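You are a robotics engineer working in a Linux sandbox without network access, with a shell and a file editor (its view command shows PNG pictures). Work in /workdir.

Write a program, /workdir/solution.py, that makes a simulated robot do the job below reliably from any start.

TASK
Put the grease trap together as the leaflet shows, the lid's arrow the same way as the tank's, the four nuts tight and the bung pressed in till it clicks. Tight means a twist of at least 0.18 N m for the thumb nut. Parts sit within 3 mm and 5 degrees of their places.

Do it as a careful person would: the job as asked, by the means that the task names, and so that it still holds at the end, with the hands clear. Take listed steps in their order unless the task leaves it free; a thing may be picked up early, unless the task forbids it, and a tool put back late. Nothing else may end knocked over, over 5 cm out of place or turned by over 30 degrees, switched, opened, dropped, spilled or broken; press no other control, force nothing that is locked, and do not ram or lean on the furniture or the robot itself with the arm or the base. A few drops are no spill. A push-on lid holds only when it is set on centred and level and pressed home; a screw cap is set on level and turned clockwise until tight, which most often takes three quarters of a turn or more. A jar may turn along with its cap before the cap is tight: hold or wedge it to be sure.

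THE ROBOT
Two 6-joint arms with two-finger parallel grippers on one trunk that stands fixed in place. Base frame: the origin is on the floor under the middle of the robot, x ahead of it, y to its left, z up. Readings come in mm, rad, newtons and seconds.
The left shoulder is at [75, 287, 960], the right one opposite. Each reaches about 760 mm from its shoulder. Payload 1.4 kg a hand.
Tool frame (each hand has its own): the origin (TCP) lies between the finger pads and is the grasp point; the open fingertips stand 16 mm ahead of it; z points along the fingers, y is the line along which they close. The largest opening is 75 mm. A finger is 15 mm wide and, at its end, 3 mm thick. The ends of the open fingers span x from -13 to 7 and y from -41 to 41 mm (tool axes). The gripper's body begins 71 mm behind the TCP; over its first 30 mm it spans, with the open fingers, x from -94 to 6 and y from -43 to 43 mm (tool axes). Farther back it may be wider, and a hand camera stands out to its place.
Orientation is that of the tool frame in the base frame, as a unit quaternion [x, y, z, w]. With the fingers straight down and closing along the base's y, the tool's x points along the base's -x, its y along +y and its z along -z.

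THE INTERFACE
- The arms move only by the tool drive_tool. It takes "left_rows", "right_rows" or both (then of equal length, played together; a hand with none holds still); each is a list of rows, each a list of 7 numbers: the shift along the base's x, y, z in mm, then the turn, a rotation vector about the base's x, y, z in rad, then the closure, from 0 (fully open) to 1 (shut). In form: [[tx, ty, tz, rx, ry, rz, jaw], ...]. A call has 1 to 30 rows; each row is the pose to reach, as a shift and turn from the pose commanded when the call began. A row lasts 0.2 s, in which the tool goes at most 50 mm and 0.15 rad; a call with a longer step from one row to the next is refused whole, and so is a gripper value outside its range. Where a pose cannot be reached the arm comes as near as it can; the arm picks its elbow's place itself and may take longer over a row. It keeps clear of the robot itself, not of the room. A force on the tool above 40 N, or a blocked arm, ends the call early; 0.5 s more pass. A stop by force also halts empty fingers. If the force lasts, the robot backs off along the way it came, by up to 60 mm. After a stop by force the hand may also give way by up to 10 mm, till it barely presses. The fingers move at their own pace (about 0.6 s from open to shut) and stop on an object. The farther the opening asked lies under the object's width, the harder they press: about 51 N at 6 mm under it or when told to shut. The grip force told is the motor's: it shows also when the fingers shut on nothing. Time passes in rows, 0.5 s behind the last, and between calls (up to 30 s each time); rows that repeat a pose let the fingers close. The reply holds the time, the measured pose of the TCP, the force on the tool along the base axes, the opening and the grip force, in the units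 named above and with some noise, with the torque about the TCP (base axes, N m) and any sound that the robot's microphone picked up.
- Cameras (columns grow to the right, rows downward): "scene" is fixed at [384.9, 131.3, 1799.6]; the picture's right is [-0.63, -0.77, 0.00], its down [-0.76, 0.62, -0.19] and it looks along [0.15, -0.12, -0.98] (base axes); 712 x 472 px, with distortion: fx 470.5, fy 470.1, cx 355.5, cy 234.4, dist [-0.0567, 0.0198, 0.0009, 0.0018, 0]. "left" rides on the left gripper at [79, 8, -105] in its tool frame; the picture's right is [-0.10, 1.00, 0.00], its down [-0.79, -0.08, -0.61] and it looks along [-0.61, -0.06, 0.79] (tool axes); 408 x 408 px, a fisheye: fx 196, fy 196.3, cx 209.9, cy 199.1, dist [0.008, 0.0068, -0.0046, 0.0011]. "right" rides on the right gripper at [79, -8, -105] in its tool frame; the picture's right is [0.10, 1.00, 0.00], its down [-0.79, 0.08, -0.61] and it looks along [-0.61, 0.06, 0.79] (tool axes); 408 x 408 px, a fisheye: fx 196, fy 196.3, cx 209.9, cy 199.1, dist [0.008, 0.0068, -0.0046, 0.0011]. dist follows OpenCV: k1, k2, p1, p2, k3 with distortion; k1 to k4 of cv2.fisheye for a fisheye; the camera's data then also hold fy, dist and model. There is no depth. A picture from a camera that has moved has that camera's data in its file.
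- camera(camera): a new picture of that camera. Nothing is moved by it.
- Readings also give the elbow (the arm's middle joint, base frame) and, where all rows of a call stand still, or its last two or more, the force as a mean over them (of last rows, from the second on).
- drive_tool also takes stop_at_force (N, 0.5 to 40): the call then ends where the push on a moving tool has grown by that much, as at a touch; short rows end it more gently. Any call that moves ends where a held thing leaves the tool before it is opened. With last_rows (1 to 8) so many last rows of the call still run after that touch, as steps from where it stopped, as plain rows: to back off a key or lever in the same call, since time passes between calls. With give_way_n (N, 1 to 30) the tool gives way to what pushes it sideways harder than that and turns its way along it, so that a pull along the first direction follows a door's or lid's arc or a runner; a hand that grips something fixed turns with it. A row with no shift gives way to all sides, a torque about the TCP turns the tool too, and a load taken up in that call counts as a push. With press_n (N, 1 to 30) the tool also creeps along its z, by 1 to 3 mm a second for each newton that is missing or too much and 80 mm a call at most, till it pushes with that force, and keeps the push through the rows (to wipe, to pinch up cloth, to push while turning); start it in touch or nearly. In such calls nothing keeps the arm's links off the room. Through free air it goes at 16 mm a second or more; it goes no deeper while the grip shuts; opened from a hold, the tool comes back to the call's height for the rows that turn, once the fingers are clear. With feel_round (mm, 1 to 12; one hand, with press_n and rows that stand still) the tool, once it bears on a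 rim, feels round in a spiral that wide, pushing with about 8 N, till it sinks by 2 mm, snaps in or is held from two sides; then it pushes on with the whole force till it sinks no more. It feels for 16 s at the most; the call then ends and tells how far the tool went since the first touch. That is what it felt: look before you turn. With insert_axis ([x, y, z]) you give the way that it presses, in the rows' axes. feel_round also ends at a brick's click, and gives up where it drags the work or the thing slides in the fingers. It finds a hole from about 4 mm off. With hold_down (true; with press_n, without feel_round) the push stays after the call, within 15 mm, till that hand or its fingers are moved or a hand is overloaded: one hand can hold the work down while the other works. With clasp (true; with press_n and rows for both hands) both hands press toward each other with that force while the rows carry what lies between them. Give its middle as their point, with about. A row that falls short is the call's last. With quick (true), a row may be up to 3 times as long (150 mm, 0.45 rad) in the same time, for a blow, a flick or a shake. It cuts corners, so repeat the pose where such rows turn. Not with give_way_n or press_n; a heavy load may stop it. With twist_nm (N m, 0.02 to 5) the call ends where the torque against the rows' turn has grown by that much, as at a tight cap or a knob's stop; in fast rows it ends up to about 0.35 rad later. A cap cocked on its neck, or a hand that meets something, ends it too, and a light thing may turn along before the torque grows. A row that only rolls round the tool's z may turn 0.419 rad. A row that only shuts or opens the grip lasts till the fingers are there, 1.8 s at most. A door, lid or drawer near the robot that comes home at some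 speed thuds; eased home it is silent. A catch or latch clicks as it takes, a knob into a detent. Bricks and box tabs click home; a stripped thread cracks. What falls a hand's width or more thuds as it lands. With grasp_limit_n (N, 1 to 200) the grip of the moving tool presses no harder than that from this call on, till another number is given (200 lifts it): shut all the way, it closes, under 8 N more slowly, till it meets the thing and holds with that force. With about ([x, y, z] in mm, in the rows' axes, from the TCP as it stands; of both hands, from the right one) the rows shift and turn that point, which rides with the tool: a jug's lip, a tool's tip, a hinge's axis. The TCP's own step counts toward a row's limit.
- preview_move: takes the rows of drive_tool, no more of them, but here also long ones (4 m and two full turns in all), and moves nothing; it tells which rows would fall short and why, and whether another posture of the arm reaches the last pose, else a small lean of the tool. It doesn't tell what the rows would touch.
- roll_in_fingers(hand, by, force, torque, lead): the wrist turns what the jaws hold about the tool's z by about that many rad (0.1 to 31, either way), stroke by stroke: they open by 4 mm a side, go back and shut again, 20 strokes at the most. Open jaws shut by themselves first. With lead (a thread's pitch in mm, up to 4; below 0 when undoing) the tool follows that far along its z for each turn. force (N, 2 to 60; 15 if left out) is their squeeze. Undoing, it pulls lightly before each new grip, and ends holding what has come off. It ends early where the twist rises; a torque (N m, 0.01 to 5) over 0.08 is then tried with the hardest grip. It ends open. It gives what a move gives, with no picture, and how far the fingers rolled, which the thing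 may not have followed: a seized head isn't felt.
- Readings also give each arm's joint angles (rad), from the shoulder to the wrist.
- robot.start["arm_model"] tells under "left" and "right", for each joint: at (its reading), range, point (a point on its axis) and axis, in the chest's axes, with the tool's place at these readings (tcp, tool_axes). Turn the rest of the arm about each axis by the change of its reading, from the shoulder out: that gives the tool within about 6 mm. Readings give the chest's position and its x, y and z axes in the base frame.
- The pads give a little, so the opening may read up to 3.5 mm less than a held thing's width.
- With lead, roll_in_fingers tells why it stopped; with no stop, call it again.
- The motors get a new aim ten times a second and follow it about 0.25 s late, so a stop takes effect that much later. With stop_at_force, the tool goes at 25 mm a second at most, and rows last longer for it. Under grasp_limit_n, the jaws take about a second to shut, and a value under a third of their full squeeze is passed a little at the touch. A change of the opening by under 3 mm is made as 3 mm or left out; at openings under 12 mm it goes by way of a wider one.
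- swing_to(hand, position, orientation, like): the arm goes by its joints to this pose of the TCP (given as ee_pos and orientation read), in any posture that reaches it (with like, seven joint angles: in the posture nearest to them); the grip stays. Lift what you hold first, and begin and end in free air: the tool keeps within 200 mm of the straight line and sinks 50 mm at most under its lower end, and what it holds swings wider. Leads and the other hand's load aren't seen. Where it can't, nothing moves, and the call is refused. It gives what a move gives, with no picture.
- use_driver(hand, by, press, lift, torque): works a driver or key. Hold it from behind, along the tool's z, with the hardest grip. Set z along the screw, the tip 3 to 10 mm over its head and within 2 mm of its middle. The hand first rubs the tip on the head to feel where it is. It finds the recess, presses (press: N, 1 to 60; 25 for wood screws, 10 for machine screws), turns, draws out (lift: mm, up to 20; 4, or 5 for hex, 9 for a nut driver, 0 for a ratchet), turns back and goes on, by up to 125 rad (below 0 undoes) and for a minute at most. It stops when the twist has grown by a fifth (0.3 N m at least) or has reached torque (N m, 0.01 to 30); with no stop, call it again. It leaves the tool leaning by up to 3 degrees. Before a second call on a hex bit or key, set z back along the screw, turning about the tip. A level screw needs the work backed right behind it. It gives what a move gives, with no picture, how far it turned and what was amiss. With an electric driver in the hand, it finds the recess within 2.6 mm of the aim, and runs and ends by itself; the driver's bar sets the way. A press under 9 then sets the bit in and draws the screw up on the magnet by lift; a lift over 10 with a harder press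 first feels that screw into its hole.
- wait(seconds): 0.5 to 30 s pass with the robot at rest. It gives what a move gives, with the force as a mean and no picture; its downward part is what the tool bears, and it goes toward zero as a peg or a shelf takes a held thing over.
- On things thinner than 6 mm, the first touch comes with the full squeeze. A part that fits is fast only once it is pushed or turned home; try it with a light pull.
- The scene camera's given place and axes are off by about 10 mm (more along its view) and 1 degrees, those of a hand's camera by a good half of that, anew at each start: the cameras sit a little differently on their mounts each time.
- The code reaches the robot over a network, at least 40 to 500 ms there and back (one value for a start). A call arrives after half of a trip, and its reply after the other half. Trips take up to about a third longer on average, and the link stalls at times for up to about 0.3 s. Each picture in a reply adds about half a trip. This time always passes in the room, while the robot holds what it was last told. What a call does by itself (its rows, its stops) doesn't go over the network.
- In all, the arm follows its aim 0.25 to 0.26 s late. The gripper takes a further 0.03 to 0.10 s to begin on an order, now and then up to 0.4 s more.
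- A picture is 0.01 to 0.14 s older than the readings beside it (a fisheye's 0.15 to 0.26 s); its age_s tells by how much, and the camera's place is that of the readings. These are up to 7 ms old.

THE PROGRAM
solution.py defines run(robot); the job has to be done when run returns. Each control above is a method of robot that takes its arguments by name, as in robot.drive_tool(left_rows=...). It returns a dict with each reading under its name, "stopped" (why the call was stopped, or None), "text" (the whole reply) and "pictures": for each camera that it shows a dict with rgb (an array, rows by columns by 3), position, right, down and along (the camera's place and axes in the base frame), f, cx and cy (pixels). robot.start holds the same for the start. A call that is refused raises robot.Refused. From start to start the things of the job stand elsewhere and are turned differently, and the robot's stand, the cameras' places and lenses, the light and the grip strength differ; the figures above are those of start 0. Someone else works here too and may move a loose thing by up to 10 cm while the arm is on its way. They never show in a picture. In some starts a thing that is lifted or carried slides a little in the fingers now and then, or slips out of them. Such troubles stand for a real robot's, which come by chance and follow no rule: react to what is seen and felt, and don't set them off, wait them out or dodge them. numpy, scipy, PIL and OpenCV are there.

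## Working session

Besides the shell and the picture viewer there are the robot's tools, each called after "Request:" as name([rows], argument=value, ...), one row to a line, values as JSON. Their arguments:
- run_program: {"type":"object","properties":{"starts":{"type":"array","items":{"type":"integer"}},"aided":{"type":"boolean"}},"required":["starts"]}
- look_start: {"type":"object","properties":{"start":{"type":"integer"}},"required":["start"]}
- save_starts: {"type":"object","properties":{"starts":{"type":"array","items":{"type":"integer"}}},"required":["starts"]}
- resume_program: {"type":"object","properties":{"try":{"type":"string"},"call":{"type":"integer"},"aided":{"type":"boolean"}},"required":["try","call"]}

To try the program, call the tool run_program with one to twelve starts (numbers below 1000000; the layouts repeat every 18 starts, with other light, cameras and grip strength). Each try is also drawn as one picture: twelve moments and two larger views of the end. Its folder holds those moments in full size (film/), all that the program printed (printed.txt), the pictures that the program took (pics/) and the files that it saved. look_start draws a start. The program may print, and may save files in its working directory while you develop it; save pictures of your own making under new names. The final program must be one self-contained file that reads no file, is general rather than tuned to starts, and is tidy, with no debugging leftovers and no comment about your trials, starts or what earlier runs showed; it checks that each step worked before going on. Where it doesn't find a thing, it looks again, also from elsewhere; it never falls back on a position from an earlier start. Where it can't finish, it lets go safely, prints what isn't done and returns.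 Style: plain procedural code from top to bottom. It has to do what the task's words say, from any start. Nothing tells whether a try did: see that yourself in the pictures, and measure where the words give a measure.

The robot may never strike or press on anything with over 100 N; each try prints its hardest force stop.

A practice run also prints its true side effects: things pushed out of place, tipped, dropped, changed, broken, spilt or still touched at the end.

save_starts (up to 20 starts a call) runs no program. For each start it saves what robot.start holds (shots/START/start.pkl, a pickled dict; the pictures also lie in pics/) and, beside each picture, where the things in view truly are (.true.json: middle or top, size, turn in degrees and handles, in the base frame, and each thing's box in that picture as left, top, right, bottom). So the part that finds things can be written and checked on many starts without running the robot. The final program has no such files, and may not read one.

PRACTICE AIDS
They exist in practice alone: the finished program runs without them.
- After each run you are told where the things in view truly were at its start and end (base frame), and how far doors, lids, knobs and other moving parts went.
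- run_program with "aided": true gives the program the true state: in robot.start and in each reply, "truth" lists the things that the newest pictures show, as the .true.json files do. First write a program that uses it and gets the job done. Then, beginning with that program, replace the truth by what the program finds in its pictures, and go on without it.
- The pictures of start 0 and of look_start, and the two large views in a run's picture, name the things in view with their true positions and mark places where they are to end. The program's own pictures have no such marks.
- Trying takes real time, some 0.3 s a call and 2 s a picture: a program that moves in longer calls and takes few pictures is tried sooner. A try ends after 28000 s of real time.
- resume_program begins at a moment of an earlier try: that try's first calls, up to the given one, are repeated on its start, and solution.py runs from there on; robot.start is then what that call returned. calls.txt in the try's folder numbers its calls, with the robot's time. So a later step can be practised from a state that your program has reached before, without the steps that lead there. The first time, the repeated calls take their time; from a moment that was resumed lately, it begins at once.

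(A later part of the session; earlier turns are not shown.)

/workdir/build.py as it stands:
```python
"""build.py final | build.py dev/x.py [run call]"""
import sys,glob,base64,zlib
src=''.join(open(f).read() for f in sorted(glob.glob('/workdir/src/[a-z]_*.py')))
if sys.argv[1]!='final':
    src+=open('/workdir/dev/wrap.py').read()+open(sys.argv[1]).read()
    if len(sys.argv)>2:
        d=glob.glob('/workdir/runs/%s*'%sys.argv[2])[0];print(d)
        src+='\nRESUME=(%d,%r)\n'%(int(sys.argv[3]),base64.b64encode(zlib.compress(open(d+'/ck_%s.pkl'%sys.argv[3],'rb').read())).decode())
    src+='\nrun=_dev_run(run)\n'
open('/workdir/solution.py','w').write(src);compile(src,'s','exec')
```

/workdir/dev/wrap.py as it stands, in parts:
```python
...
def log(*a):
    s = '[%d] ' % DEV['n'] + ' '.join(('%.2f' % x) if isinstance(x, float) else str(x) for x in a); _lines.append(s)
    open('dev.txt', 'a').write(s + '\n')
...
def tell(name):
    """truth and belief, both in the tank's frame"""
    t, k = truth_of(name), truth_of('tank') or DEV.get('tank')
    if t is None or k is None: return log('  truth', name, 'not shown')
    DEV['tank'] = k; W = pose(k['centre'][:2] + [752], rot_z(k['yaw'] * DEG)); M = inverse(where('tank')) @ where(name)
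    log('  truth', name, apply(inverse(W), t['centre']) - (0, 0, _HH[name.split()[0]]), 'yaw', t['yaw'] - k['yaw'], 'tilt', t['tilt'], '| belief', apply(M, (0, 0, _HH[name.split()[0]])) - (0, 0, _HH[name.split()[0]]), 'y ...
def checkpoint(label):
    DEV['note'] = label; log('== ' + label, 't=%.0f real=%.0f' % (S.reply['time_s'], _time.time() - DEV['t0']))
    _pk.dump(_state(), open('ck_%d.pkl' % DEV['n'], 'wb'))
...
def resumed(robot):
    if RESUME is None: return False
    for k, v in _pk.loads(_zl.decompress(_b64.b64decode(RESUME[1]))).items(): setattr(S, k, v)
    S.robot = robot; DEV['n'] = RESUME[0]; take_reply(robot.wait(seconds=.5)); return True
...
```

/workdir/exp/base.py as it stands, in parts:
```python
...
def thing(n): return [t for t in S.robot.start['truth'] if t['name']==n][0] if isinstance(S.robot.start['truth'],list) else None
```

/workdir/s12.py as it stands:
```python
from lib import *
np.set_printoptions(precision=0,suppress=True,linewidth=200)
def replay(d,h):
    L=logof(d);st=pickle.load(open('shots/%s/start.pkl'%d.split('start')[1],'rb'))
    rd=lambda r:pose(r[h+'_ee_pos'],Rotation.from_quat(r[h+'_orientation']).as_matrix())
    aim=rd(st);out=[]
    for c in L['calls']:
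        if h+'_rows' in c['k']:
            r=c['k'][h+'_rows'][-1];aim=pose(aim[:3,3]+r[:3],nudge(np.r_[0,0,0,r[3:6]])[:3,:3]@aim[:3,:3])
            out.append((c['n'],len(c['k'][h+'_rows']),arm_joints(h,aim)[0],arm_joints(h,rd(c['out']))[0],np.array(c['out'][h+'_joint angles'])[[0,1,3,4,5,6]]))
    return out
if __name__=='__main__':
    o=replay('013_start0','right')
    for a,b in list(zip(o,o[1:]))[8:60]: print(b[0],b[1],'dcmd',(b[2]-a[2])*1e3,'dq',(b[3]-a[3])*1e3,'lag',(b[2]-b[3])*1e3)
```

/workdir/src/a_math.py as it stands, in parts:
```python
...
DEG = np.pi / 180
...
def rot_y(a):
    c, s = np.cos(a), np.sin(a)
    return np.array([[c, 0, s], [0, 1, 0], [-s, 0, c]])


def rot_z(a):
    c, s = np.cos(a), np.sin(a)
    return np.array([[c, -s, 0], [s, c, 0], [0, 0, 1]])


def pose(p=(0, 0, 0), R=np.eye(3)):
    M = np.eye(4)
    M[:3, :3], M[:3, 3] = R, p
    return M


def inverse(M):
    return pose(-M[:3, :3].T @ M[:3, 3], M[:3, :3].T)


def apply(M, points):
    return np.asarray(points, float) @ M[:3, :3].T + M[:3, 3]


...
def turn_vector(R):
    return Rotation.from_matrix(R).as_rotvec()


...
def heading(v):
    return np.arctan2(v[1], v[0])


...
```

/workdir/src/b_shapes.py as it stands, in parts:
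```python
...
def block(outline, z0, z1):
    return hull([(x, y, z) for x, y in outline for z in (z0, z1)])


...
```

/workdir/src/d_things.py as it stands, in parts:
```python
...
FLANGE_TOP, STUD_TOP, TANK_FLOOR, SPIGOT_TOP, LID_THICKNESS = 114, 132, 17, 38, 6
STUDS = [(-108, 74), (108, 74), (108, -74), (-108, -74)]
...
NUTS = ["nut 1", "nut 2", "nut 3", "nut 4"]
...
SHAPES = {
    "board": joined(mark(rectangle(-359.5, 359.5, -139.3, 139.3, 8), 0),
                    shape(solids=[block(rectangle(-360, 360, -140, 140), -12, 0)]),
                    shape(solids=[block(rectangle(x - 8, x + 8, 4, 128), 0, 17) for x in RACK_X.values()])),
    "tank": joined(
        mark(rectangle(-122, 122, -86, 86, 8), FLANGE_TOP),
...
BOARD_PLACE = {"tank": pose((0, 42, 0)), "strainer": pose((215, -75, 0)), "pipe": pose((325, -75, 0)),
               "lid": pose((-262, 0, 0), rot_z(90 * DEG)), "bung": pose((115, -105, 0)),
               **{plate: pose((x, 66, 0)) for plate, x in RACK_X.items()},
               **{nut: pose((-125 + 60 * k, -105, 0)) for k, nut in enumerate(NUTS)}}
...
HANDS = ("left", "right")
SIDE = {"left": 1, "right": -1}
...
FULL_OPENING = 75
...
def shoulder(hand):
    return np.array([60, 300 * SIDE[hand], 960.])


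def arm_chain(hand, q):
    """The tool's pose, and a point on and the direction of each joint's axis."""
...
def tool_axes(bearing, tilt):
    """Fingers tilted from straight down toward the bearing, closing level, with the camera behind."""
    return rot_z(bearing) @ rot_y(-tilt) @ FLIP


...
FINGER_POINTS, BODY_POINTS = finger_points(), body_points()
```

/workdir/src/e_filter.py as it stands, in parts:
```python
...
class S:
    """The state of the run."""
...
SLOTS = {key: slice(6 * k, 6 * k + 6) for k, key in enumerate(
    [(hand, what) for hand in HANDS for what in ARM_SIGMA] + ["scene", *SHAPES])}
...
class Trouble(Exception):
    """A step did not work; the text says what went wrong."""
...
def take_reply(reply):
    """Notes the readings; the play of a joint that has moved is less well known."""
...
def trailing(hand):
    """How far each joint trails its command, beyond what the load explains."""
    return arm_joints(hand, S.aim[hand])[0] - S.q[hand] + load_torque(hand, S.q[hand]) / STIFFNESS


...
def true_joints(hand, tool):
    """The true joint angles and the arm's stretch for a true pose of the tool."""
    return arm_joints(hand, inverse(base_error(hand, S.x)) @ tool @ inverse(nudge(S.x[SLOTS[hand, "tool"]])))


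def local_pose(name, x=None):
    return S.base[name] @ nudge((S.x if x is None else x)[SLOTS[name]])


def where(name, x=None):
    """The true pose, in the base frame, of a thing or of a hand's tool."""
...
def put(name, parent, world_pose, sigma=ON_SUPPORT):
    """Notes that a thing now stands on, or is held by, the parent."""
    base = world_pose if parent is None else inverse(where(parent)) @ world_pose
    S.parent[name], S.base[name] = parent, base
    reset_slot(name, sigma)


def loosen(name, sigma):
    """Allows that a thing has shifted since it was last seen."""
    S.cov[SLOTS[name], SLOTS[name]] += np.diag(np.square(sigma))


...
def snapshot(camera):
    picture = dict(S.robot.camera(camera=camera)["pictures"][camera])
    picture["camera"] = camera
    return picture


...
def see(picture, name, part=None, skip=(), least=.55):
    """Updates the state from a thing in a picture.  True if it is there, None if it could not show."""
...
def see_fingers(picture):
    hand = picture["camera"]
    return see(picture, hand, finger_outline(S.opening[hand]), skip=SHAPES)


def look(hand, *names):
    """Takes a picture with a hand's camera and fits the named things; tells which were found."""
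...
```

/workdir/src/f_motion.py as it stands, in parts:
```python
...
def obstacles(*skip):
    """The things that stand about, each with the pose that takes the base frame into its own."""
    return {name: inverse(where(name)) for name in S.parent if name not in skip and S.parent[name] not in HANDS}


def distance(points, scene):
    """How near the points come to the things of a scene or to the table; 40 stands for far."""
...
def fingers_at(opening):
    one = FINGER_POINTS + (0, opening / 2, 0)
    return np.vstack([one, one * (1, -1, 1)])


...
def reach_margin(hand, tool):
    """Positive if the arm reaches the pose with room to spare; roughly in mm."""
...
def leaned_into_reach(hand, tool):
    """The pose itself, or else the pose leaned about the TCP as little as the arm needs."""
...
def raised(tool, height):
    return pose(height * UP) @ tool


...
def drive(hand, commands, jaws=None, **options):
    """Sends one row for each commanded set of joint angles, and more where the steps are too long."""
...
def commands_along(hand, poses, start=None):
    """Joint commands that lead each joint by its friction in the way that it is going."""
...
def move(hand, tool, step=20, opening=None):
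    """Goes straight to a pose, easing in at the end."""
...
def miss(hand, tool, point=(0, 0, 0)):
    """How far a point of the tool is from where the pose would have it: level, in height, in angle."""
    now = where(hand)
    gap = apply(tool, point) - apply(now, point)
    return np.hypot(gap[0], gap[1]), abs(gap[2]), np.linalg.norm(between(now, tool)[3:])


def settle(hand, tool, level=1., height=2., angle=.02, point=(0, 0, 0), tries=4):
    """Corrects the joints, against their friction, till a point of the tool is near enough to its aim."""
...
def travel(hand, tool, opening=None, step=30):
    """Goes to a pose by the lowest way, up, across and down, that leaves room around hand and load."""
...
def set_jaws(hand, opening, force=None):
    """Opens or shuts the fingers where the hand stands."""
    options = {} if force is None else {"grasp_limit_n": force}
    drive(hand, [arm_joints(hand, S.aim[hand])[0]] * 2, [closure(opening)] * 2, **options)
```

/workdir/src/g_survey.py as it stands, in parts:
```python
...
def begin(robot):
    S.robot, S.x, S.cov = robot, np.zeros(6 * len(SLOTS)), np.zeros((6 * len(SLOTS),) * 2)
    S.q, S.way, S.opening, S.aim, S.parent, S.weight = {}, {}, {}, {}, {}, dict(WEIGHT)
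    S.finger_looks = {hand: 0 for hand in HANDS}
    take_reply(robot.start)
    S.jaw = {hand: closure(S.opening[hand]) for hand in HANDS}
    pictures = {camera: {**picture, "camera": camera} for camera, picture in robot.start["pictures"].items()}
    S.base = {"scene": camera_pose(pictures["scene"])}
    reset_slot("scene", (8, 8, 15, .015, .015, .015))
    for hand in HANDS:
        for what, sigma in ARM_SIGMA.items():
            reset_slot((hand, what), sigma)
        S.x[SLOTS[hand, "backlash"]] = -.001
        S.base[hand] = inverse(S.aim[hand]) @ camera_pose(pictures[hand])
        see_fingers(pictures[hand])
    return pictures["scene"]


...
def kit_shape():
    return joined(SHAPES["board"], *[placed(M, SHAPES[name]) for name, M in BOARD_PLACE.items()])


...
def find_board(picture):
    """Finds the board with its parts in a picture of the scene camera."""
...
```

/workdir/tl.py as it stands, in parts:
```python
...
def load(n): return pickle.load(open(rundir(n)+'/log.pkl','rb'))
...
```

```bash
cd /workdir && cat > s13.py <<'E'
from s12 import *
o=replay('013_start0','right')
for a,b in list(zip(o,o[1:]))[18:40]: print(b[0],b[1],'cmd',b[2][1:4]*1e3,'ik(read)',b[3][1:4]*1e3,'joints',b[4][1:4]*1e3,'dcmd',(b[2]-a[2])[1:4]*1e3,'dq',(b[4]-a[4])[1:4]*1e3,'lag',(b[2]-b[4])[1:4]*1e3, 'fkgap',((arm_chain('right',b[4])[0]-arm_chain('right',b[3])[0])[:3,3]*10))
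E
python3 s13.py
```

```text
135 1 cmd [924. 617. 977.] ik(read) [945. 622. 972.] joints [944. 623. 972.] dcmd [-9. -9. 23.] dq [-16.  -9.  14.] lag [-20.  -6.   5.] fkgap [-3.  6.  4.]
136 1 cmd [971. 641. 976.] ik(read) [970. 608. 987.] joints [970. 607. 988.] dcmd [46. 23. -1.] dq [ 26. -16.  16.] lag [  1.  34. -12.] fkgap [-1. -1.  3.]
138 3 cmd [ 938.  638. 1025.] ik(read) [ 965.  617. 1028.] joints [ 965.  616. 1030.] dcmd [-32.  -2.  49.] dq [-5.  9. 42.] lag [-27.  22.  -5.] fkgap [-3. -1.  1.]
139 1 cmd [ 932.  597. 1017.] ik(read) [ 948.  605. 1011.] joints [ 949.  604. 1012.] dcmd [ -7. -41.  -9.] dq [-16. -12. -18.] lag [-17.  -7.   5.] fkgap [-0.  0. -2.]
140 1 cmd [ 977.  625. 1033.] ik(read) [ 947.  658. 1012.] joints [ 949.  654. 1012.] dcmd [46. 27. 16.] dq [ 0. 50.  0.] lag [ 28. -29.  21.] fkgap [ 4.  3. -1.]
141 1 cmd [925. 621. 987.] ik(read) [937. 643. 987.] joints [939. 639. 990.] dcmd [-52.  -4. -45.] dq [-10. -15. -22.] lag [-14. -18.  -3.] fkgap [-1.  3. -3.]
142 1 cmd [ 962.  656. 1010.] ik(read) [940. 669. 991.] joints [939. 668. 991.] dcmd [37. 36. 23.] dq [ 0. 29.  1.] lag [ 23. -12.  19.] fkgap [ 3. -1.  7.]
144 3 cmd [899. 712. 946.] ik(read) [915. 712. 946.] joints [916. 710. 948.] dcmd [-63.  55. -65.] dq [-23.  42. -43.] lag [-17.   2.  -2.] fkgap [ 0. -2.  2.]
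145 1 cmd [893. 692. 947.] ik(read) [911. 703. 948.] joints [909. 705. 946.] dcmd [ -7. -20.   1.] dq [-7. -5. -2.] lag [-16. -13.   1.] fkgap [-0.  5.  4.]
147 7 cmd [ 832.  587. 1305.] ik(read) [ 849.  597. 1293.] joints [ 852.  593. 1295.] dcmd [ -61. -105.  358.] dq [ -57. -112.  349.] lag [-20.  -6.  10.] fkgap [ 5. -3. -4.]
148 1 cmd [ 830.  588. 1311.] ik(read) [ 848.  585. 1309.] joints [ 846.  588. 1306.] dcmd [-2.  1.  7.] dq [-6. -5. 11.] lag [-16.   0.   5.] fkgap [ 3. -3.  4.]
149 1 cmd [ 868.  604. 1295.] ik(read) [ 851.  615. 1283.] joints [ 853.  613. 1285.] dcmd [ 38.  16. -16.] dq [  7.  25. -21.] lag [15. -9. 10.] fkgap [-2.  2. -3.]
150 1 cmd [ 829.  599. 1302.] ik(read) [ 855.  573. 1316.] joints [ 852.  578. 1312.] dcmd [-39.  -6.   7.] dq [ -1. -35.  27.] lag [-23.  21. -10.] fkgap [1. 0. 2.]
151 1 cmd [ 874.  601. 1300.] ik(read) [ 853.  617. 1294.] joints [ 853.  616. 1295.] dcmd [45.  2. -2.] dq [  1.  38. -17.] lag [ 21. -15.   5.] fkgap [-2.  2.  1.]
153 3 cmd [ 810.  604. 1270.] ik(read) [ 835.  589. 1284.] joints [ 834.  592. 1283.] dcmd [-64.   3. -30.] dq [-19. -24. -12.] lag [-24.  12. -13.] fkgap [ 1. -4. -4.]
154 1 cmd [ 853.  607. 1305.] ik(read) [ 865.  551. 1329.] joints [ 864.  553. 1328.] dcmd [43.  3. 35.] dq [ 30. -39.  45.] lag [-11.  54. -23.] fkgap [1. 1. 0.]
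155 1 cmd [ 847.  535. 1301.] ik(read) [ 869.  478. 1335.] joints [ 869.  478. 1335.] dcmd [ -7. -72.  -4.] dq [  5. -75.   7.] lag [-22.  57. -34.] fkgap [0. 0. 2.]
156 1 cmd [ 904.  525. 1371.] ik(read) [ 899.  503. 1380.] joints [ 902.  496. 1384.] dcmd [ 57. -10.  70.] dq [33. 18. 49.] lag [  2.  29. -13.] fkgap [-1.  0.  2.]
157 1 cmd [ 877.  474. 1350.] ik(read) [ 893.  455. 1365.] joints [ 899.  445. 1372.] dcmd [-27. -51. -21.] dq [ -3. -51. -12.] lag [-22.  29. -22.] fkgap [-2.  1. -2.]
159 7 cmd [ 639. 1048. 1067.] ik(read) [ 659. 1030. 1080.] joints [ 658. 1030. 1080.] dcmd [-238.  573. -283.] dq [-241.  585. -292.] lag [-19.  18. -13.] fkgap [0. 2. 3.]
161 1 cmd [ 625. 1063. 1066.] ik(read) [ 639. 1059. 1068.] joints [ 641. 1058. 1070.] dcmd [-14.  16.  -1.] dq [-17.  28. -10.] lag [-16.   5.  -4.] fkgap [-1. -4. -9.]
162 1 cmd [ 622. 1039. 1067.] ik(read) [ 639. 1028. 1080.] joints [ 639. 1028. 1080.] dcmd [ -3. -24.   2.] dq [ -2. -30.  10.] lag [-17.  11. -13.] fkgap [-0. -1.  0.]
```

```bash
cd /workdir && cat >> lib.py <<'E'
class _Fake:
    def __init__(s,n): s.start=pickle.load(open('/workdir/shots/%d/start.pkl'%n,'rb'))
LAY=pickle.load(open('/workdir/lay.pkl','rb'))
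def ideal(n):
    global see_fingers
    f=see_fingers;see_fingers=lambda p:None
    begin(_Fake(n));see_fingers=f
    put('board',None,LAY[n]@inverse(BOARD_PLACE['tank']))
    for name,place in BOARD_PLACE.items(): put(name,'board',where('board')@place)
    S.table=740
E
cat > s14.py <<'E'
from lib import *
def nut_grip(bearing,tilt,gap=4):
    R=tool_axes(bearing,tilt)
    return pose((0,0,gap+4.8*np.cos(tilt)+5.4*np.sin(tilt)),R)@pose((-2,0,-10))
pts=np.vstack([fingers_at(28),fingers_at(38),BODY_POINTS])
def span(ok,b):
    best=(0,0,0);i=0
    while i<len(ok):
        j=i
        while j<len(ok) and ok[j]: j+=1
        if j-i>best[0]: best=(j-i,b[i],b[j-1])
        i=j+1
    return best
for n in (0,5,6,9,11,1,2,3,14,10):
    ideal(n);W=where('tank');put('lid','tank',W@pose((0,0,114)))
    print('start',n)
    for k,(u,v) in enumerate(STUDS):
        hand=min(HANDS,key=lambda h:np.linalg.norm(apply(W,(u,v,0))-shoulder(h)));p=apply(W,(u,v,120));b0=heading(p-shoulder(hand));row=[]
        for others in (0,):
            scene=obstacles(*NUTS)
            for t in (0,10,20,30,35,40,45,50,55):
                b=np.arange(-110,111,5)
                ok=[]
                for x in b:
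                    T=pose(p)@nut_grip(b0+x*DEG,t*DEG)
                    ok.append(min(reach_margin(hand,T),reach_margin(hand,raised(T,20)))>0 and distance(apply(T,pts[pts[:,2]<0]),scene)>6)
                c,lo,hi=span(ok,b);row.append('%d:%d..%d'%(t,lo,hi) if c else '')
        print('  ',(u,v),hand,'r=%d'%np.hypot(*(p-shoulder(hand))[:2]),*row)
    for nut in NUTS:
        for hand in HANDS:
            p=where(nut)[:3,3];b0=heading(p-shoulder(hand));row=[];scene=obstacles(nut)
            for t in (0,10,20,30,35,40,45,50,55):
                b=np.arange(-110,111,5);ok=[]
                for x in b:
                    T=pose(p)@nut_grip(b0+x*DEG,t*DEG)
                    ok.append(min(reach_margin(hand,T),reach_margin(hand,raised(T,20)))>0 and distance(apply(T,pts[pts[:,2]<0]),scene)>6)
                c,lo,hi=span(ok,b);row.append('%d:%d..%d'%(t,lo,hi) if c else '')
            if any(row): print('    ',nut,hand,*row)
E
python3 s14.py
```

```text
start 0
   (-108, 74) left r=646        50:-25..10 55:-35..5
   (108, 74) right r=583     35:-30..30 40:-40..40 45:-50..50 50:0..55 55:5..55
   (108, -74) right r=440 0:-110..-30 10:-110..110 20:-105..105 30:-95..95 35:-90..90 40:-90..90 45:-85..85 50:-85..85 55:-80..80
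   (-108, -74) left r=512   20:-50..50 30:-65..65 35:-70..70 40:-70..70 45:-75..75 50:-75..75 55:-75..75
     nut 1 left 0:-110..-55 10:-110..-50 20:-100..-50 30:-10..55 35:-95..100 40:-95..95 45:-95..95 50:-90..90 
     nut 1 right  10:-15..55 20:5..55 30:-90..-25 35:-90..55 40:-85..55 45:-85..55 50:-85..25 
     nut 2 left 0:-75..-50 10:-80..-45 20:-70..-45 30:15..60 35:-65..100 40:-65..95 45:-65..95 50:-60..90 
     nut 2 right 0:40..65 10:30..60 20:40..60 30:-65..-20 35:-100..60 40:-95..60 45:-95..60 50:-90..35 
     nut 3 left  10:-60..-40 20:-60..-40 30:20..65 35:-60..85 40:-60..85 45:-60..85 50:-30..80 
     nut 3 right 0:50..70 10:50..70 20:45..65 30:-60..-15 35:-100..40 40:-95..40 45:-95..40 50:-90..40 
     nut 4 left    30:-55..-20 35:-55..65 40:-55..70 45:-55..70 50:-25..70 
     nut 4 right 0:55..80 10:55..80 20:-110..-110 30:-50..-5 35:-100..45 40:-95..45 45:-90..45 50:-90..30 
start 5
   (-108, 74) left r=621      40:-5..5 45:-30..30 50:-40..10 55:-45..5
   (108, 74) right r=593     35:-15..15 40:-35..35 45:-45..45 50:0..50 55:5..55
   (108, -74) right r=451 0:-110..-55 10:-110..110 20:-100..100 30:-90..90 35:-90..90 40:-85..85 45:-85..85 50:-85..85 55:-80..80
   (-108, -74) left r=487 0:-110..-105  20:-80..80 30:-80..80 35:-80..80 40:-80..80 45:-80..80 50:-80..80 55:-80..80
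     nut 1 left 0:-110..-55 10:-110..-50 20:-95..-50 30:-10..55 35:-95..100 40:-95..95 45:-95..95 50:-90..90 
     nut 1 right   20:5..55 30:-85..-25 35:-85..55 40:-80..55 45:-80..55 50:-80..25 
     nut 2 left 0:-75..-45 10:-80..-45 20:-70..-40 30:15..60 35:-65..100 40:-65..95 45:-60..95 50:-60..90 
     nut 2 right 0:40..65 10:30..60 20:40..60 30:-65..-20 35:-100..60 40:-95..60 45:-95..60 50:-90..30 
     nut 3 left 0:-65..-55 10:-60..-40 20:-60..-35 30:20..65 35:-60..100 40:-60..95 45:-55..90 50:-30..90 
     nut 3 right 0:50..70 10:45..70 20:45..65 30:-60..-15 35:-100..40 40:-95..40 45:-95..40 50:-90..35 
     nut 4 left   20:-55..-30 30:25..70 35:-55..75 40:-55..75 45:-50..75 50:-25..75 
     nut 4 right 0:55..80 10:55..80 20:-110..-110 30:-50..-10 35:-100..45 40:-95..45 45:-90..45 50:-90..30 
start 6
   (-108, 74) left r=662        50:-10..5 55:-30..0
   (108, 74) right r=600      40:-30..30 45:-40..40 50:0..50 55:5..55
   (108, -74) right r=460 0:-110..-65 10:-110..110 20:-95..95 30:-90..90 35:-85..85 40:-85..85 45:-85..85 50:-80..80 55:-80..80
   (-108, -74) left r=524   20:-20..20 30:-60..60 35:-65..65 40:-70..70 45:-70..70 50:-70..70 55:-70..70
     nut 1 left 0:-110..-60 10:-110..-60 20:-105..-55 30:-15..50 35:-100..100 40:-95..95 45:-95..95 50:-90..90 
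     nut 1 right   20:5..55 30:-75..-25 35:-75..55 40:-75..55 45:-75..50 50:-75..25 
     nut 2 left 0:-80..-55 10:-85..-50 20:-75..-50 30:10..55 35:-70..100 40:-70..95 45:-70..95 50:-65..90 
     nut 2 right 0:60..65 10:30..60 20:35..55 30:-65..-20 35:-95..60 40:-95..55 45:-90..55 50:-90..30 
     nut 3 left  10:-65..-45 20:-65..-45 30:15..60 35:-65..85 40:-65..85 45:-65..85 50:-35..80 
     nut 3 right 0:45..70 10:45..65 20:40..65 30:-60..-15 35:-100..40 40:-95..40 45:-95..40 50:-90..35 
     nut 4 left    30:20..60 35:-60..65 40:-60..70 45:-60..70 50:-30..70 
     nut 4 right 0:55..80 10:50..80  30:-55..-10 35:-100..45 40:-95..45 45:-95..45 50:-90..25 
start 9
   (-108, 74) left r=642       45:-10..10 50:-30..5 55:-40..0
   (108, 74) right r=591     35:-20..20 40:-35..35 45:-45..45 50:0..50 55:5..55
   (108, -74) right r=450 0:-110..-50 10:-110..110 20:-100..100 30:-90..90 35:-90..90 40:-85..85 45:-85..85 50:-85..85 55:-80..80
   (-108, -74) left r=506   20:-55..55 30:-70..70 35:-75..75 40:-75..75 45:-75..75 50:-75..75 55:-75..75
     nut 1 left 0:-110..-55 10:-110..-55 20:-100..-50 30:-10..50 35:-100..100 40:-95..95 45:-95..95 50:-90..90 
     nut 1 right   20:5..55 30:-80..-25 35:-80..55 40:-80..55 45:-80..50 50:-80..25 
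     nut 2 left 0:-80..-50 10:-85..-50 20:-75..-45 30:15..55 35:-65..100 40:-65..95 45:-65..95 50:-65..90 
     nut 2 right 0:40..65 10:30..60 20:35..60 30:-65..-20 35:-100..60 40:-95..60 45:-95..55 50:-90..30 
     nut 3 left  10:-65..-45 20:-60..-40 30:20..65 35:-60..90 40:-60..90 45:-60..85 50:-35..85 
     nut 3 right 0:45..70 10:45..65 20:45..65 30:-60..-15 35:-100..40 40:-95..40 45:-95..40 50:-90..35 
     nut 4 left   20:-50..-35 30:25..65 35:-55..70 40:-55..70 45:-55..75 50:-30..75 
     nut 4 right 0:55..80 10:50..80 20:-110..-110 30:-55..-10 35:-100..45 40:-95..45 45:-90..45 50:-90..30 
start 11
   (-108, 74) left r=496   20:-70..70 30:-75..75 35:-80..80 40:-80..80 45:-80..70 50:-75..15 55:-75..10
   (108, 74) right r=498   20:-70..70 30:-75..75 35:-75..75 40:-80..80 45:-60..80 50:-5..75 55:0..75
   (108, -74) right r=361 0:-110..110 10:-110..110 20:-110..110 30:-100..100 35:-100..100 40:-95..95 45:-90..90 50:-85..85 55:-85..85
   (-108, -74) left r=371 0:-110..110 10:-110..110 20:-110..110 30:-100..100 35:-100..100 40:-95..95 45:-90..90 50:-90..90 55:-85..85
     nut 1 left 0:-110..-40 10:-110..-40 20:-85..-35 30:5..65 35:-85..95 40:-90..90 45:-90..90 50:-85..-20 
     nut 1 right 0:-5..50 10:-25..45 20:-5..45 30:-100..-35 35:-100..45 40:-95..45 45:-95..45 50:-90..15 
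     nut 2 left 0:-65..-35 10:-70..-35 20:-60..-30 30:30..75 35:-50..100 40:-50..95 45:-50..90 50:-50..85 
     nut 2 right 0:30..55 10:20..50 20:30..50 30:-75..-30 35:-100..50 40:-95..50 45:-95..50 50:-90..20 
     nut 3 left 0:-50..-30 10:-50..-25 20:-45..-25 30:35..80 35:-45..100 40:-45..95 45:-45..90 50:-20..90 
     nut 3 right 0:40..60 10:35..55 20:35..55 30:-70..-25 35:-100..30 40:-95..30 45:-90..30 50:-85..25 
     nut 4 left 0:-35..-25 10:-45..-25 20:-40..-20 30:40..80 35:-40..100 40:-40..95 45:-40..95 50:-15..90 
     nut 4 right 0:45..70 10:45..70  30:-60..-20 35:-95..35 40:-95..35 45:-90..35 50:-85..20 
start 1
   (-108, 74) left r=431 0:-110..110 10:-110..110 20:-105..105 30:-95..95 35:-90..90 40:-90..90 45:-85..55 50:-85..0 55:-85..-5
   (108, 74) left r=533    30:-55..55 35:-60..60 40:-65..65 45:0..65 50:-70..-40 55:60..70
   (108, -74) left r=428 0:-110..110 10:-110..110 20:-110..110 30:-95..95 35:-95..95 40:-90..90 45:-50..90 50:-50..85 55:-20..85
   (-108, -74) left r=292 0:-110..110 10:-110..110 20:-105..105 30:-100..100 35:-95..95 40:-90..90 45:-85..85 50:-85..85 55:-80..80
     nut 1 left 0:-110..-55 10:-110..-55 20:-100..-55 30:-95..-40 35:-90..-40 40:-85..-45 45:-80..-50 50:-75..-50 
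     nut 2 left 0:-75..-45 10:-80..-45 20:-70..-40 30:-65..-25 35:-60..95 40:30..90 45:40..85 50:45..80 
     nut 2 right       45:-5..5 50:-25..25 
     nut 3 left 0:-60..-35 10:-55..-35 20:-55..-30 30:25..70 35:-55..95 40:-50..90 45:-50..90 50:25..85 
     nut 3 right      40:-10..10 45:-30..30 50:-40..40 
     nut 4 left 0:-40..-30 10:-50..-30 20:-45..-25 30:35..75 35:-45..95 40:-45..95 45:-45..90 50:-20..85 
     nut 4 right      40:-30..30 45:-40..40 50:-45..45 
start 2
   (-108, 74) left r=430 0:-110..110 10:-110..110 20:-110..110 30:-95..95 35:-90..90 40:-90..90 45:-85..60 50:-85..5 55:-85..0
   (108, 74) left r=544    30:-45..45 35:-55..55 40:-60..60 45:0..65 50:-65..-35 55:60..65
   (108, -74) left r=445 0:-110..-40 10:-110..110 20:-100..100 30:-90..90 35:-90..90 40:-85..85 45:-50..85 50:-45..85 55:-15..80
   (-108, -74) left r=296 0:-110..110 10:-110..110 20:-105..105 30:-100..100 35:-95..95 40:-90..90 45:-90..90 50:-85..85 55:-80..80
     nut 1 left 0:-110..-50 10:-110..-50 20:-95..-45 30:-90..-30 35:-90..-35 40:-85..-45 45:-80..-50 50:-75..-50 
     nut 2 left 0:-70..-40 10:-75..-40 20:-60..-35 30:25..70 35:-55..95 40:20..90 45:35..85 50:40..80 
     nut 2 right       45:0..0 50:-25..25 
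     nut 3 left 0:-55..-30 10:-50..-30 20:-50..-25 30:30..75 35:-50..95 40:-50..95 45:-45..90 50:10..85 
     nut 3 right       45:-25..25 50:-35..35 
     nut 4 left 0:-35..-25 10:-45..-25 20:-40..-20 30:40..80 35:-45..100 40:-40..95 45:-40..90 50:-15..85 
     nut 4 right      40:-15..15 45:-30..30 50:-40..40 
start 3
   (-108, 74) left r=455 0:-110..-60 10:-110..110 20:-95..95 30:-90..90 35:-85..85 40:-85..85 45:-85..55 50:-80..0 55:-80..-5
   (108, 74) left r=546    30:-45..45 35:-55..55 40:-60..60 45:-5..60 50:-65..-45 55:55..65
   (108, -74) left r=434 0:-110..110 10:-110..110 20:-105..105 30:-95..95 35:-90..90 40:-90..90 45:-55..85 50:-55..85 55:-25..85
   (-108, -74) left r=313 0:-110..110 10:-110..110 20:-105..105 30:-100..100 35:-95..95 40:-95..95 45:-90..90 50:-85..85 55:-80..80
     nut 1 left 0:-110..-65 10:55..110 20:-105..-60 30:-20..45 35:-95..-25 40:-90..-40 45:-85..-45 50:-80..-45 
     nut 2 left 0:-80..-50 10:-85..-50 20:-75..-50 30:10..55 35:-70..95 40:20..90 45:30..85 50:40..80 
     nut 2 right        50:-10..10 
     nut 3 left 0:-65..-45 10:-60..-40 20:-60..-40 30:20..65 35:-60..95 40:-60..90 45:-60..90 50:20..85 
     nut 3 right       45:-20..20 50:-35..35 
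     nut 4 left 0:-45..-35 10:-55..-35 20:-50..-30 30:-55..-15 35:-50..100 40:-50..95 45:-50..90 50:-25..85 
     nut 4 right      40:-25..25 45:-35..35 50:-45..40 
start 14
   (-108, 74) left r=429 0:-110..110 10:-110..110 20:-110..110 30:-95..95 35:-95..95 40:-90..90 45:-85..65 50:-85..10 55:-85..5
   (108, 74) left r=549    30:-40..40 35:-50..50 40:-55..55 45:5..60 50:-65..-35 55:-65..-65
   (108, -74) left r=454 0:-110..-60 10:-110..110 20:-95..95 30:-90..90 35:-90..90 40:-85..85 45:-45..85 50:-45..85 55:-15..80
   (-108, -74) left r=298 0:-110..110 10:-110..110 20:-105..105 30:-100..100 35:-95..95 40:-90..90 45:-90..90 50:-85..85 55:-80..80
     nut 1 left 0:-110..-45 10:-110..-45 20:-90..-40 30:0..65 35:35..90 40:-90..-40 45:-80..-45 50:-75..-50 
     nut 2 left 0:-65..-35 10:-70..-35 20:-60..-30 30:-55..-15 35:-50..95 40:10..90 45:30..85 50:35..80 
     nut 2 right        50:-20..20 
     nut 3 left 0:-50..-30 10:-45..-25 20:-45..-25 30:35..80 35:-45..95 40:-45..95 45:-45..90 50:-20..85 
     nut 3 right       45:-15..15 50:-30..30 
     nut 4 left 0:-35..-20 10:-40..-20 20:-40..-20 30:40..85 35:-40..100 40:-40..95 45:-40..90 50:-15..90 
     nut 4 right       45:-20..20 50:-35..35 
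start 10
   (-108, 74) left r=417 0:-110..110 10:-110..110 20:-110..110 30:-100..100 35:-95..95 40:-90..90 45:-90..60 50:-85..5 55:-85..0
   (108, 74) left r=534    30:-55..55 35:-60..60 40:-65..65 45:0..65 50:-70..-35 55:60..70
   (108, -74) left r=438 0:-110..-25 10:-110..110 20:-105..105 30:-95..95 35:-90..90 40:-90..90 45:-45..85 50:-45..85 55:-15..80
   (-108, -74) left r=284 0:-110..110 10:-110..110 20:-105..105 30:-100..100 35:-95..95 40:-90..90 45:-85..85 50:-85..85 55:-80..80
     nut 1 left 0:-110..-45 10:-110..-45 20:-90..-40 30:-85..-30 35:-90..-40 40:-85..-50 45:-80..-50 50:-75..-50 
     nut 1 right        50:-20..20 
     nut 2 left 0:-65..-35 10:-70..-35 20:-60..-30 30:25..70 35:-55..95 40:30..90 45:35..85 50:40..80 
     nut 2 right       45:-25..25 50:-35..35 
     nut 3 left 0:-50..-30 10:-50..-25 20:-45..-25 30:35..80 35:-45..95 40:-45..90 45:-45..90 50:20..85 
     nut 3 right      40:-20..20 45:-35..35 50:-40..40 
     nut 4 left 0:-35..-20 10:-40..-20 20:-40..-20 30:40..85 35:-40..100 40:-40..95 45:-40..90 50:-15..85 
     nut 4 right     35:-5..5 40:-30..30 45:-40..40 50:-45..45 
```

```bash
cd /workdir && python3 - <<'E'
s=open('src/e_filter.py').read()
s=s.replace('''def loosen(name, sigma):
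    """Allows that a thing has shifted since it was last seen."""
    S.cov[SLOTS[name], SLOTS[name]] += np.diag(np.square(sigma))
''','''def loosen(name, sigma, frame=np.eye(4)):
    """Allows that a thing has shifted since it was last seen; sigma is meant in the given frame of the thing."""
    R = frame[:3, :3]
    A = np.block([[R, np.cross(frame[:3, 3], R.T).T], [np.zeros((3, 3)), R]]) * sigma
    S.cov[SLOTS[name], SLOTS[name]] += A @ A.T
''')
open('src/e_filter.py','w').write(s)
E
cat > src/h_grip.py <<'E'


# ---------------------------------------------------------------- taking and leaving

ALL_ROUND = np.arange(0, 360, 10) * DEG


def grip_at(point, tilt, bearing=0., lean=0.):
    """The tool's pose that has the pads' ends at a point, fingers tilted toward the bearing."""
    return pose(point, rot_z(bearing) @ rot_z(lean) @ tool_axes(0, tilt)) @ pose((-2, 0, -10))


def ease(hand, tool, points, scene, rise):
    """How well the hand gets to a pose from above; negative if it does not."""
    reach = min(reach_margin(hand, tool), reach_margin(hand, raised(tool, rise)))
    if reach < -10:
        return reach - 100
    room = min(distance(apply(raised(tool, height), points), scene) for height in (0, 25, 50, 80))
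    q = true_joints(hand, tool)[0]
    return min(reach, 4 * (room - 1), 22) + .1 * min(room, 20) - 2 * abs(q[4] - np.pi / 2) - abs(q[5])


def choose_grip(name, styles, turns, goal, opening, rise):
    """Picks the hand and the style of grip that suit both where the thing is and where it is to go.

    Gives the hand, and the tool's pose in the thing's frame for taking and for leaving it."""
    scene, start = obstacles(name), where(name)
    points = np.vstack([fingers_at(opening), BODY_POINTS])
    options = []
    for hand in HANDS:
        for style, cost in styles:
            grips = [pose(R=rot_z(turn)) @ style for turn in turns]
            ends = [max(((ease(hand, M @ grip, points, scene, up), grip) for grip in grips), key=lambda e: e[0])
                    for M, up in ((start, 20), (goal, rise))]
            scores = [score for score, _ in ends]
            options.append((min(scores) + .1 * max(scores) - cost, min(scores), hand, ends[0][1], ends[1][1]))
    _, score, hand, take, leave = max(options, key=lambda option: option[0])
    if score < -15:
        raise Trouble(f"no hand gets at the {name}")
    return hand, take, leave


def park(hand):
    bearing = .5 * SIDE[hand]
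    travel(hand, pose(shoulder(hand) + rot_z(bearing) @ (250, 0, 60), tool_axes(bearing, 0)))


def use(hand):
    """Takes the other hand out of the way and lets this one get its bearings."""
    other = HANDS[hand == "left"]
    if S.working != hand and np.linalg.norm((where(other)[:3, 3] - where("tank")[:3, 3])[:2]) < 520:
        park(other)
    S.working = hand
    if hand not in S.oriented:
        spot = apply(where("tank"), (-60 * SIDE[hand], -110, 270))
        tool = pose(spot, tool_axes(heading(spot - shoulder(hand)), 5 * DEG))
        travel(hand, leaned_into_reach(hand, tool), FULL_OPENING)
        picture = snapshot(hand)
        if not S.oriented:
            see(picture, "board", kit_shape(), skip=SHAPES)
        for name in S.parent:
            see(picture, name)
        see_fingers(picture)
        S.oriented.append(hand)


def close_on(hand, name, grip, width, force):
    """Shuts the fingers on a thing and notes how it lies between them."""
    lies = inverse(where(hand)) @ where(name) @ grip
    set_jaws(hand, 0, force)
    if not -5 < S.opening[hand] - width < 3:
        return False
    lies = pose(lies[:3, 3] * (1, 0, 1), rot_y(turn_vector(lies[:3, :3])[1]))
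    put(name, hand, where(hand) @ lies @ inverse(grip), np.zeros(6))
    loosen(name, (1, .3, 1, .5 * DEG, 1 * DEG, .5 * DEG), grip)
    return True
E
sed -i 's/    S.finger_looks = {hand: 0 for hand in HANDS}/    S.finger_looks, S.working, S.oriented = {hand: 0 for hand in HANDS}, None, []/' src/g_survey.py
cat > dev/n1.py <<'E'
def rd(hand): 
    r=S.reply;return 'F',np.array(r[hand+'_contact_force']),'T',np.array(r[hand+'_wrist_torque'])*100,'open',r[hand+'_opening'],'grip',r[hand+'_finger_force'],'lag',trailing(hand)*1e3
def rel(name,to='tank'):
    M=inverse(where(to))@where(name);return M[:3,3],'tilt',np.arctan2(M[:2,2],M[2,2])/DEG
def run(robot):
    name='nut 4';stud=pose((108,-74,STUD_TOP))
    if not resumed(robot):
        find_board(begin(robot))
        styles=[(grip_at((0,0,10),t*DEG),t*.1) for t in (0,10)]
        hand,take,leave=choose_grip(name,styles,ALL_ROUND,where('tank')@stud,40,20);S.plan=hand,take,leave
        log(hand,take,leave)
        use(hand)
        for h in (70,25,0):
            T=raised(where(name)@take,h)
            travel(hand,T,40) if h==70 else move(hand,T,10)
            look(hand,'tank','board',name,'bung','nut 3');T=raised(where(name)@take,h)
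            if h<70: log('settle',settle(hand,T),np.array(miss(hand,T)))
        look(hand,'tank','board',name)
        log('close',close_on(hand,name,take,26,40),*rd(hand))
        look(hand,name,'tank');log(inverse(where(hand))@where(name))
        move(hand,raised(where(hand),30),10);look(hand,name,'tank');log(*rd(hand))
        put(name,hand,where(name)@take@inverse(leave),(.3,.3,.3,.01,.01,.01))
        goal=lambda h:raised(where('tank')@stud,h)@inverse(local_pose(name))
        travel(hand,goal(20));look(hand,name,'tank');tell(name)
        move(hand,goal(5),6);look(hand,name,'tank');settle(hand,goal(5),.5);look(hand,name,'tank');tell(name);log(*rel(name))
        checkpoint('hover')
    hand,take,leave=S.plan
    goal=lambda h:raised(where('tank')@stud,h)@inverse(local_pose(name))
    for h in (1,-3,-7,-11,-15):
        drive(hand,commands_along(hand,[goal(h)]));look(hand,name,'tank');log(h,*rel(name),*rd(hand));tell(name)
    checkpoint('down')
    for i in range(3):
        r=robot.roll_in_fingers(hand=hand,by=12,lead=1.5,force=20,torque=.25);take_reply(r);snapshot(hand);tell(name);log(*rd(hand),(inverse(where('tank'))@where(hand))[:3,3])
E
python3 build.py dev/n1.py
```

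```text
(no output)
```

Request:
run_program(starts=[1], aided=true)

```text
start 1: the program ran to its end; ended at 102 s after 41 calls; force stops 0; side effects: gt nut is still touched; picture: runs/014_start1/film.png
truly, at the start (base frame, mm): grease trap tank middle [463.0, 373.0, 818.0], turned -46.0 degrees; perforated screen middle [682.0, 182.0, 797.0], turned -46.0 degrees; arched baffle middle [613.0, 254.0, 798.0], turned -46.0 degrees; low weir middle [648.0, 218.0, 788.0], turned -46.0 degrees; crumb strainer middle [529.0, 137.0, 798.0], turned 44.0 degrees; outlet pipe middle [606.0, 59.0, 792.0], turned -46.0 degrees; trap lid middle [250.0, 531.0, 768.0], turned 44.0 degrees; thumb nut middle [270.0, 360.0, 761.0], turned -46.0 degrees; thumb nut middle [312.0, 317.0, 761.0], turned -46.0 degrees; thumb nut middle [354.0, 274.0, 761.0], turned -46.0 degrees; thumb nut middle [396.0, 231.0, 761.0], turned -46.0 degrees; inspection bung middle [438.0, 188.0, 765.0], turned -46.0 degrees; white parts board middle [433.0, 344.0, 754.0], turned -46.0 degrees; grease trap leaflet middle [604.0, 667.0, 873.0], turned -30.0 degrees; tart middle [200.0, 741.0, 754.0], turned -168.0 degrees
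truly, at the end (base frame, mm): grease trap tank middle [463.0, 373.0, 818.0], turned -46.0 degrees; perforated screen middle [682.0, 182.0, 797.0], turned -46.0 degrees; arched baffle middle [613.0, 254.0, 798.0], turned -46.0 degrees; low weir middle [648.0, 218.0, 788.0], turned -46.0 degrees; crumb strainer middle [529.0, 137.0, 798.0], turned 44.0 degrees; outlet pipe middle [606.0, 59.0, 792.0], turned -46.0 degrees; trap lid middle [250.0, 531.0, 768.0], turned 44.0 degrees; thumb nut middle [270.0, 360.0, 761.0], turned -46.0 degrees; thumb nut middle [312.0, 317.0, 761.0], turned -46.0 degrees; thumb nut middle [354.0, 274.0, 761.0], turned -46.0 degrees; thumb nut middle [485.0, 244.0, 886.0], turned -117.0 degrees; inspection bung middle [438.0, 188.0, 765.0], turned -46.0 degrees; white parts board middle [433.0, 344.0, 754.0], turned -46.0 degrees
```

```bash
cd /workdir && cat runs/014*/dev.txt | cut -c1-260
```

```text
[0]   see left left True [-3.4 -7.5  2.4  0.3 -0.4  0.2]
[0]   see right right True [  3.1   1.6 -13.   -0.   -0.3   0.1]
[0]   see scene board True [ 0.1 -1.6 10.9 -0.   0.1  1. ]
[0] left [[-1.  -0.2  0.   2. ]
 [-0.2  1.   0.   0.3]
 [ 0.   0.  -1.  20. ]
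 [ 0.   0.   0.   1. ]] [[-0.5  0.9  0.   1. ]
 [ 0.9  0.5  0.  -1.7]
 [ 0.   0.  -1.  20. ]
 [ 0.   0.   0.   1. ]]
[2]   see left board True 929 0.80 [-8.3 -8.6 -5.3  0.7  0.1  0. ]
[2]   see left board True 152 0.83 [-0.2  0.1 -0.3 -0.1  0.   0. ]
[2]   see left tank True 324 0.79 [ 0.1 -0.4  0.2  0.   0.  -0.1]
[2]   see left strainer True 74 0.78 [-0.3 -1.  -0.2  0.1  0.1  0.9]
[2]   see left pipe True 19 0.79 [ 1.2 -0.2  0.3  0.  -0.  -0. ]
[2]   see left lid True 217 0.83 [-0.1 -0.2  0.3  0.1 -0.   0.1]
[2]   see left bung True 24 0.70 [ 0.4 -1.3 -0.   0.   0.   0. ]
[2]   see left screen None [0. 0. 0. 0. 0. 0.]
[2]   see left baffle True 14 0.91 [ 0.9  0.7  0.1  0.   0.  -0.3]
[2]   see left weir None [0. 0. 0. 0. 0. 0.]
[2]   see left nut 1 True 19 0.91 [ 0.3 -0.1 -0.   0.   0.   0. ]
[2]   see left nut 2 True 19 0.91 [ 0.3  0.2 -0.   0.  -0.   0. ]
[2]   see left nut 3 True 18 0.90 [ 0.3  0.7 -0.   0.  -0.   0. ]
[2]   see left nut 4 True 17 0.84 [ 1.  -0.3 -0.   0.  -0.  -0. ]
[2]   see left left True 122 0.84 [-0.  -0.1  0.   0.1 -0.1 -0.1]
[4]   see left tank True 313 0.87 [ 5.1 -0.7 -2.8 -0.5 -0.5  0.1]
[4]   see left board True 57 0.91 [ 0.   0.1 -0.1 -0.  -0.1 -0.1]
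[4]   see left nut 4 True 41 0.80 [-0.4 -0.1 -0.3  0.1 -0.   0. ]
[4]   see left bung True 43 0.79 [ 0.2  1.1 -0.2  0.   0.   0. ]
[4]   see left nut 3 True 36 0.91 [-0.1 -1.   0.1 -0.   0.  -0. ]
[4]   see left left True 90 0.85 [-0.  -0.1  0.1 -0.  -0.1 -0.1]
[6]   see left tank True 277 0.88 [ 0.4 -0.6  0.  -0.1 -0.1  0. ]
[6]   see left board True 58 0.91 [ 0.1  0.1 -0.1 -0.  -0.1 -0.1]
[6]   see left nut 4 True 54 0.84 [-0.   0.1 -0.   0.  -0.   0.1]
[6]   see left bung True 51 0.80 [ 0.7 -0.2 -0.2 -0.   0.   0. ]
[6]   see left nut 3 True 49 0.87 [-0.4  0.   1.  -0.1  0.2  0. ]
[6]   see left left True 90 0.91 [ 0.   0.  -0.   0.1 -0.1  0.1]
[7] settle True [0.7 1.2 0. ]
[9]   see left tank True 188 0.86 [-0.2 -0.1 -0.8 -0.2  0.2  0.1]
[9]   see left board True 62 0.91 [ 0.3  0.3 -0.1  0.  -0.1 -0.1]
[9]   see left nut 4 True 62 0.86 [-0.3  0.   0.2 -0.  -0.   0.1]
[9]   see left bung True 44 0.84 [ 0.2 -0.1  0.  -0.  -0.  -0. ]
[9]   see left nut 3 True 61 0.88 [-0.3 -0.   0.7 -0.1  0.1  0. ]
[9]   see left left True 91 0.90 [ 0.   0.  -0.1  0.1 -0.   0.1]
[11] settle True [0.2 0.4 0. ]
[12]   see left tank True 197 0.87 [-1.  -0.6 -0.8 -0.2  0.2  0.1]
[12]   see left board True 63 0.91 [ 0.1  0.1 -0.   0.  -0.  -0. ]
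[12]   see left nut 4 True 62 0.87 [-0.3 -0.   0.2 -0.   0.  -0. ]
[12]   see left left True 90 0.89 [ 0.   0.  -0.   0.1 -0.   0.1]
[13] close True F [ 3.3 -0.9 -0.7] T [4. 1. 0.] open 26.50 grip 35.80 lag [  4.9 -12.6  -5.5   1.3  -7.5   3.4]
[14]   see left nut 4 True 52 0.87 [-0.9 -0.1 -0.2  0.   0.7  0. ]
[14]   see left tank True 200 0.86 [ 0.2  0.5  0.2  0.1 -0.   0.1]
[14] [[-1.  -0.2 -0.   4. ]
 [-0.2  1.  -0.   0. ]
 [ 0.   0.  -1.  21.1]
 [ 0.   0.   0.   1. ]]
[16]   see left nut 4 True 53 0.78 [-0.1  0.  -0.1  0.   0.5 -0. ]
[16]   see left tank True 304 0.88 [-0.2  0.2  0.7  0.1 -0.1  0. ]
[16] F [ 0.1  0.1 -2.3] T [ 1. -6.  1.] open 26.50 grip 35.80 lag [  1.2 -18.1 -10.6   8.3  -3.5  -0.8]
[18]   see left nut 4 True 48 0.88 [-0.1  0.2  0.1  0.3  0.2  0. ]
[18]   see left tank True 290 0.86 [ 0.4  5.  -1.2  1.1 -0.6  0.2]
[18]   truth nut 4 [107.4 -77.3 149. ] yaw -70.00 tilt 3 | belief [107.4 -77.1 150.1] yaw -0.2 tilt 1.6
[20]   see left nut 4 True 50 0.89 [-0.1  0.1  0.2  0.1  0.1  0. ]
[20]   see left tank True 275 0.87 [ 1.3  1.4  0.4  0.6 -0.2  0. ]
[25]   see left nut 4 True 48 0.86 [-0.1  0.2  0.2  0.1  0.1  0. ]
[25]   see left tank True 273 0.87 [ 0.3  0.1 -0.2  0.2 -0.1  0. ]
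[25]   truth nut 4 [109.5 -73.8 136. ] yaw -69.00 tilt 2 | belief [108.9 -72.4 138. ] yaw 0.1 tilt 0.2
[25] [108.9 -72.4 138. ] tilt [ 0.1 -0.1]
[25] == hover t=34 real=23
[27]   see left nut 4 True 48 0.87 [-0.1  0.1  0.2  0.1  0.1  0. ]
[27]   see left tank True 266 0.87 [ 0.2  0.1 -0.2  0.1 -0.1  0. ]
[27] 1 [109.2 -73.4 133.8] tilt [-0.1  0.1] F [ 5.5 -0.8  1.2] T [-3.  0.  0.] open 26.50 grip 35.90 lag [  1.8 -14.8  16.9  -7.8  -3.4  -1.8]
[27]   truth nut 4 [109.5 -75.2 132. ] yaw -70.00 tilt 2 | belief [109.2 -73.4 133.8] yaw 0.0 tilt 0.2
[29]   see left nut 4 True 48 0.89 [-0.1  0.1  0.2  0.1  0.1  0. ]
[29]   see left tank True 276 0.87 [ 0.4 -0.5 -0.1  0.1 -0.  -0. ]
[29] -3 [107.9 -72.6 129.8] tilt [ 0.3 -0.5] F [ 7.4 -1.3  0.7] T [-4.  4.  1.] open 26.50 grip 35.70 lag [  0.2 -13.   12.4  -6.6   0.6   1. ]
[29]   truth nut 4 [108.1 -73.8 127. ] yaw -70.00 tilt 2 | belief [108.  -72.6 129.8] yaw -0.1 tilt 0.6
[31]   see left nut 4 True 49 0.89 [-0.1  0.1  0.1  0.1  0.2  0. ]
[31]   see left tank True 269 0.88 [-0.1  0.6 -0.3  0.1 -0.   0. ]
[31] -7 [107.7 -71.  127.6] tilt [ 0.  -0.5] F [ 6.2 -3.1  6.2] T [17. 38.  4.] open 26.50 grip 35.90 lag [  1.4  -0.2  16.   -7.3 -12.2   4.7]
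[31]   truth nut 4 [108.1 -73.8 125. ] yaw -70.00 tilt 0 | belief [107.8 -71.1 127.6] yaw 0.1 tilt 0.5
[33]   see left nut 4 True 52 0.88 [-0.1  0.1  0.2  0.1  0.2 -0. ]
[33]   see left tank True 268 0.87 [ 0.9 -0.3 -0.3  0.  -0.1 -0.1]
[33] -11 [108.3 -72.1 127.6] tilt [ 0.2 -0.8] F [ 2.4 -1.3  6.7] T [12. 27.  1.] open 26.50 grip 36.50 lag [  2.3  17.   26.  -20.3 -16.6   5.3]
[33]   truth nut 4 [108.1 -73.8 125. ] yaw -70.00 tilt 0 | belief [108.3 -72.2 127.6] yaw -0.1 tilt 0.8
[35]   see left nut 4 True 49 0.89 [-0.1  0.1  0.1  0.1  0.2  0. ]
[35]   see left tank True 268 0.86 [ 0.   0.3 -0.3  0.  -0.   0. ]
[35] -15 [107.9 -71.  127.8] tilt [ 0.1 -1. ] F [ 4.5 -2.5  9.1] T [23. 40.  4.] open 26.50 grip 36.40 lag [ -3.   24.7  33.5 -30.1 -21.1   0.3]
[35]   truth nut 4 [108.1 -73.8 125. ] yaw -71.00 tilt 0 | belief [107.9 -71.1 127.8] yaw 0.1 tilt 1.0
[35] == down t=42 real=32
[36] !! fingers rolled: 0.052
[36] !! strokes: 3
[36] !! stopped: the arm has no room for the strokes
[37]   truth nut 4 [108.1 -73.8 125. ] yaw -71.00 tilt 0 | belief [109.8 -77.4 114.7] yaw -24.7 tilt 1.8
[37] F [0.4 0.5 0.1] T [-8.  9.  3.] open 25.90 grip 19.40 lag [  0.1  57.2 -63.3 -10.9  -2.6 435.3] [110.3 -80.9 135.4]
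[38] !! fingers rolled: 0.017
[38] !! strokes: 1
[38] !! stopped: the grip shut on nothing
[39]   truth nut 4 [108.1 -73.8 125. ] yaw -71.00 tilt 0 | belief [110.6 -91.7 106.2] yaw -25.5 tilt 3.9
[39] F [-1.3  0.3  0.1] T [ 1. -5. -5.] open 0.00 grip 29.30 lag [-10.1  55.1 -86.7  -9.1  36.4 437.5] [111.  -94.6 127.1]
[40] !! fingers rolled: 0.0
[40] !! strokes: 0
[40] !! stopped: the jaws are shut, and hold nothing
[41]   truth nut 4 [108.1 -73.8 125. ] yaw -71.00 tilt 0 | belief [110.6 -91.7 106.1] yaw -25.5 tilt 3.9
[41] F [-1.6  0.1  0.4] T [ 0. -5. -3.] open 0.00 grip 30.10 lag [-10.1  54.9 -86.8  -9.   36.4 437.5] [111.  -94.6 127. ]
[41] end real=70
```

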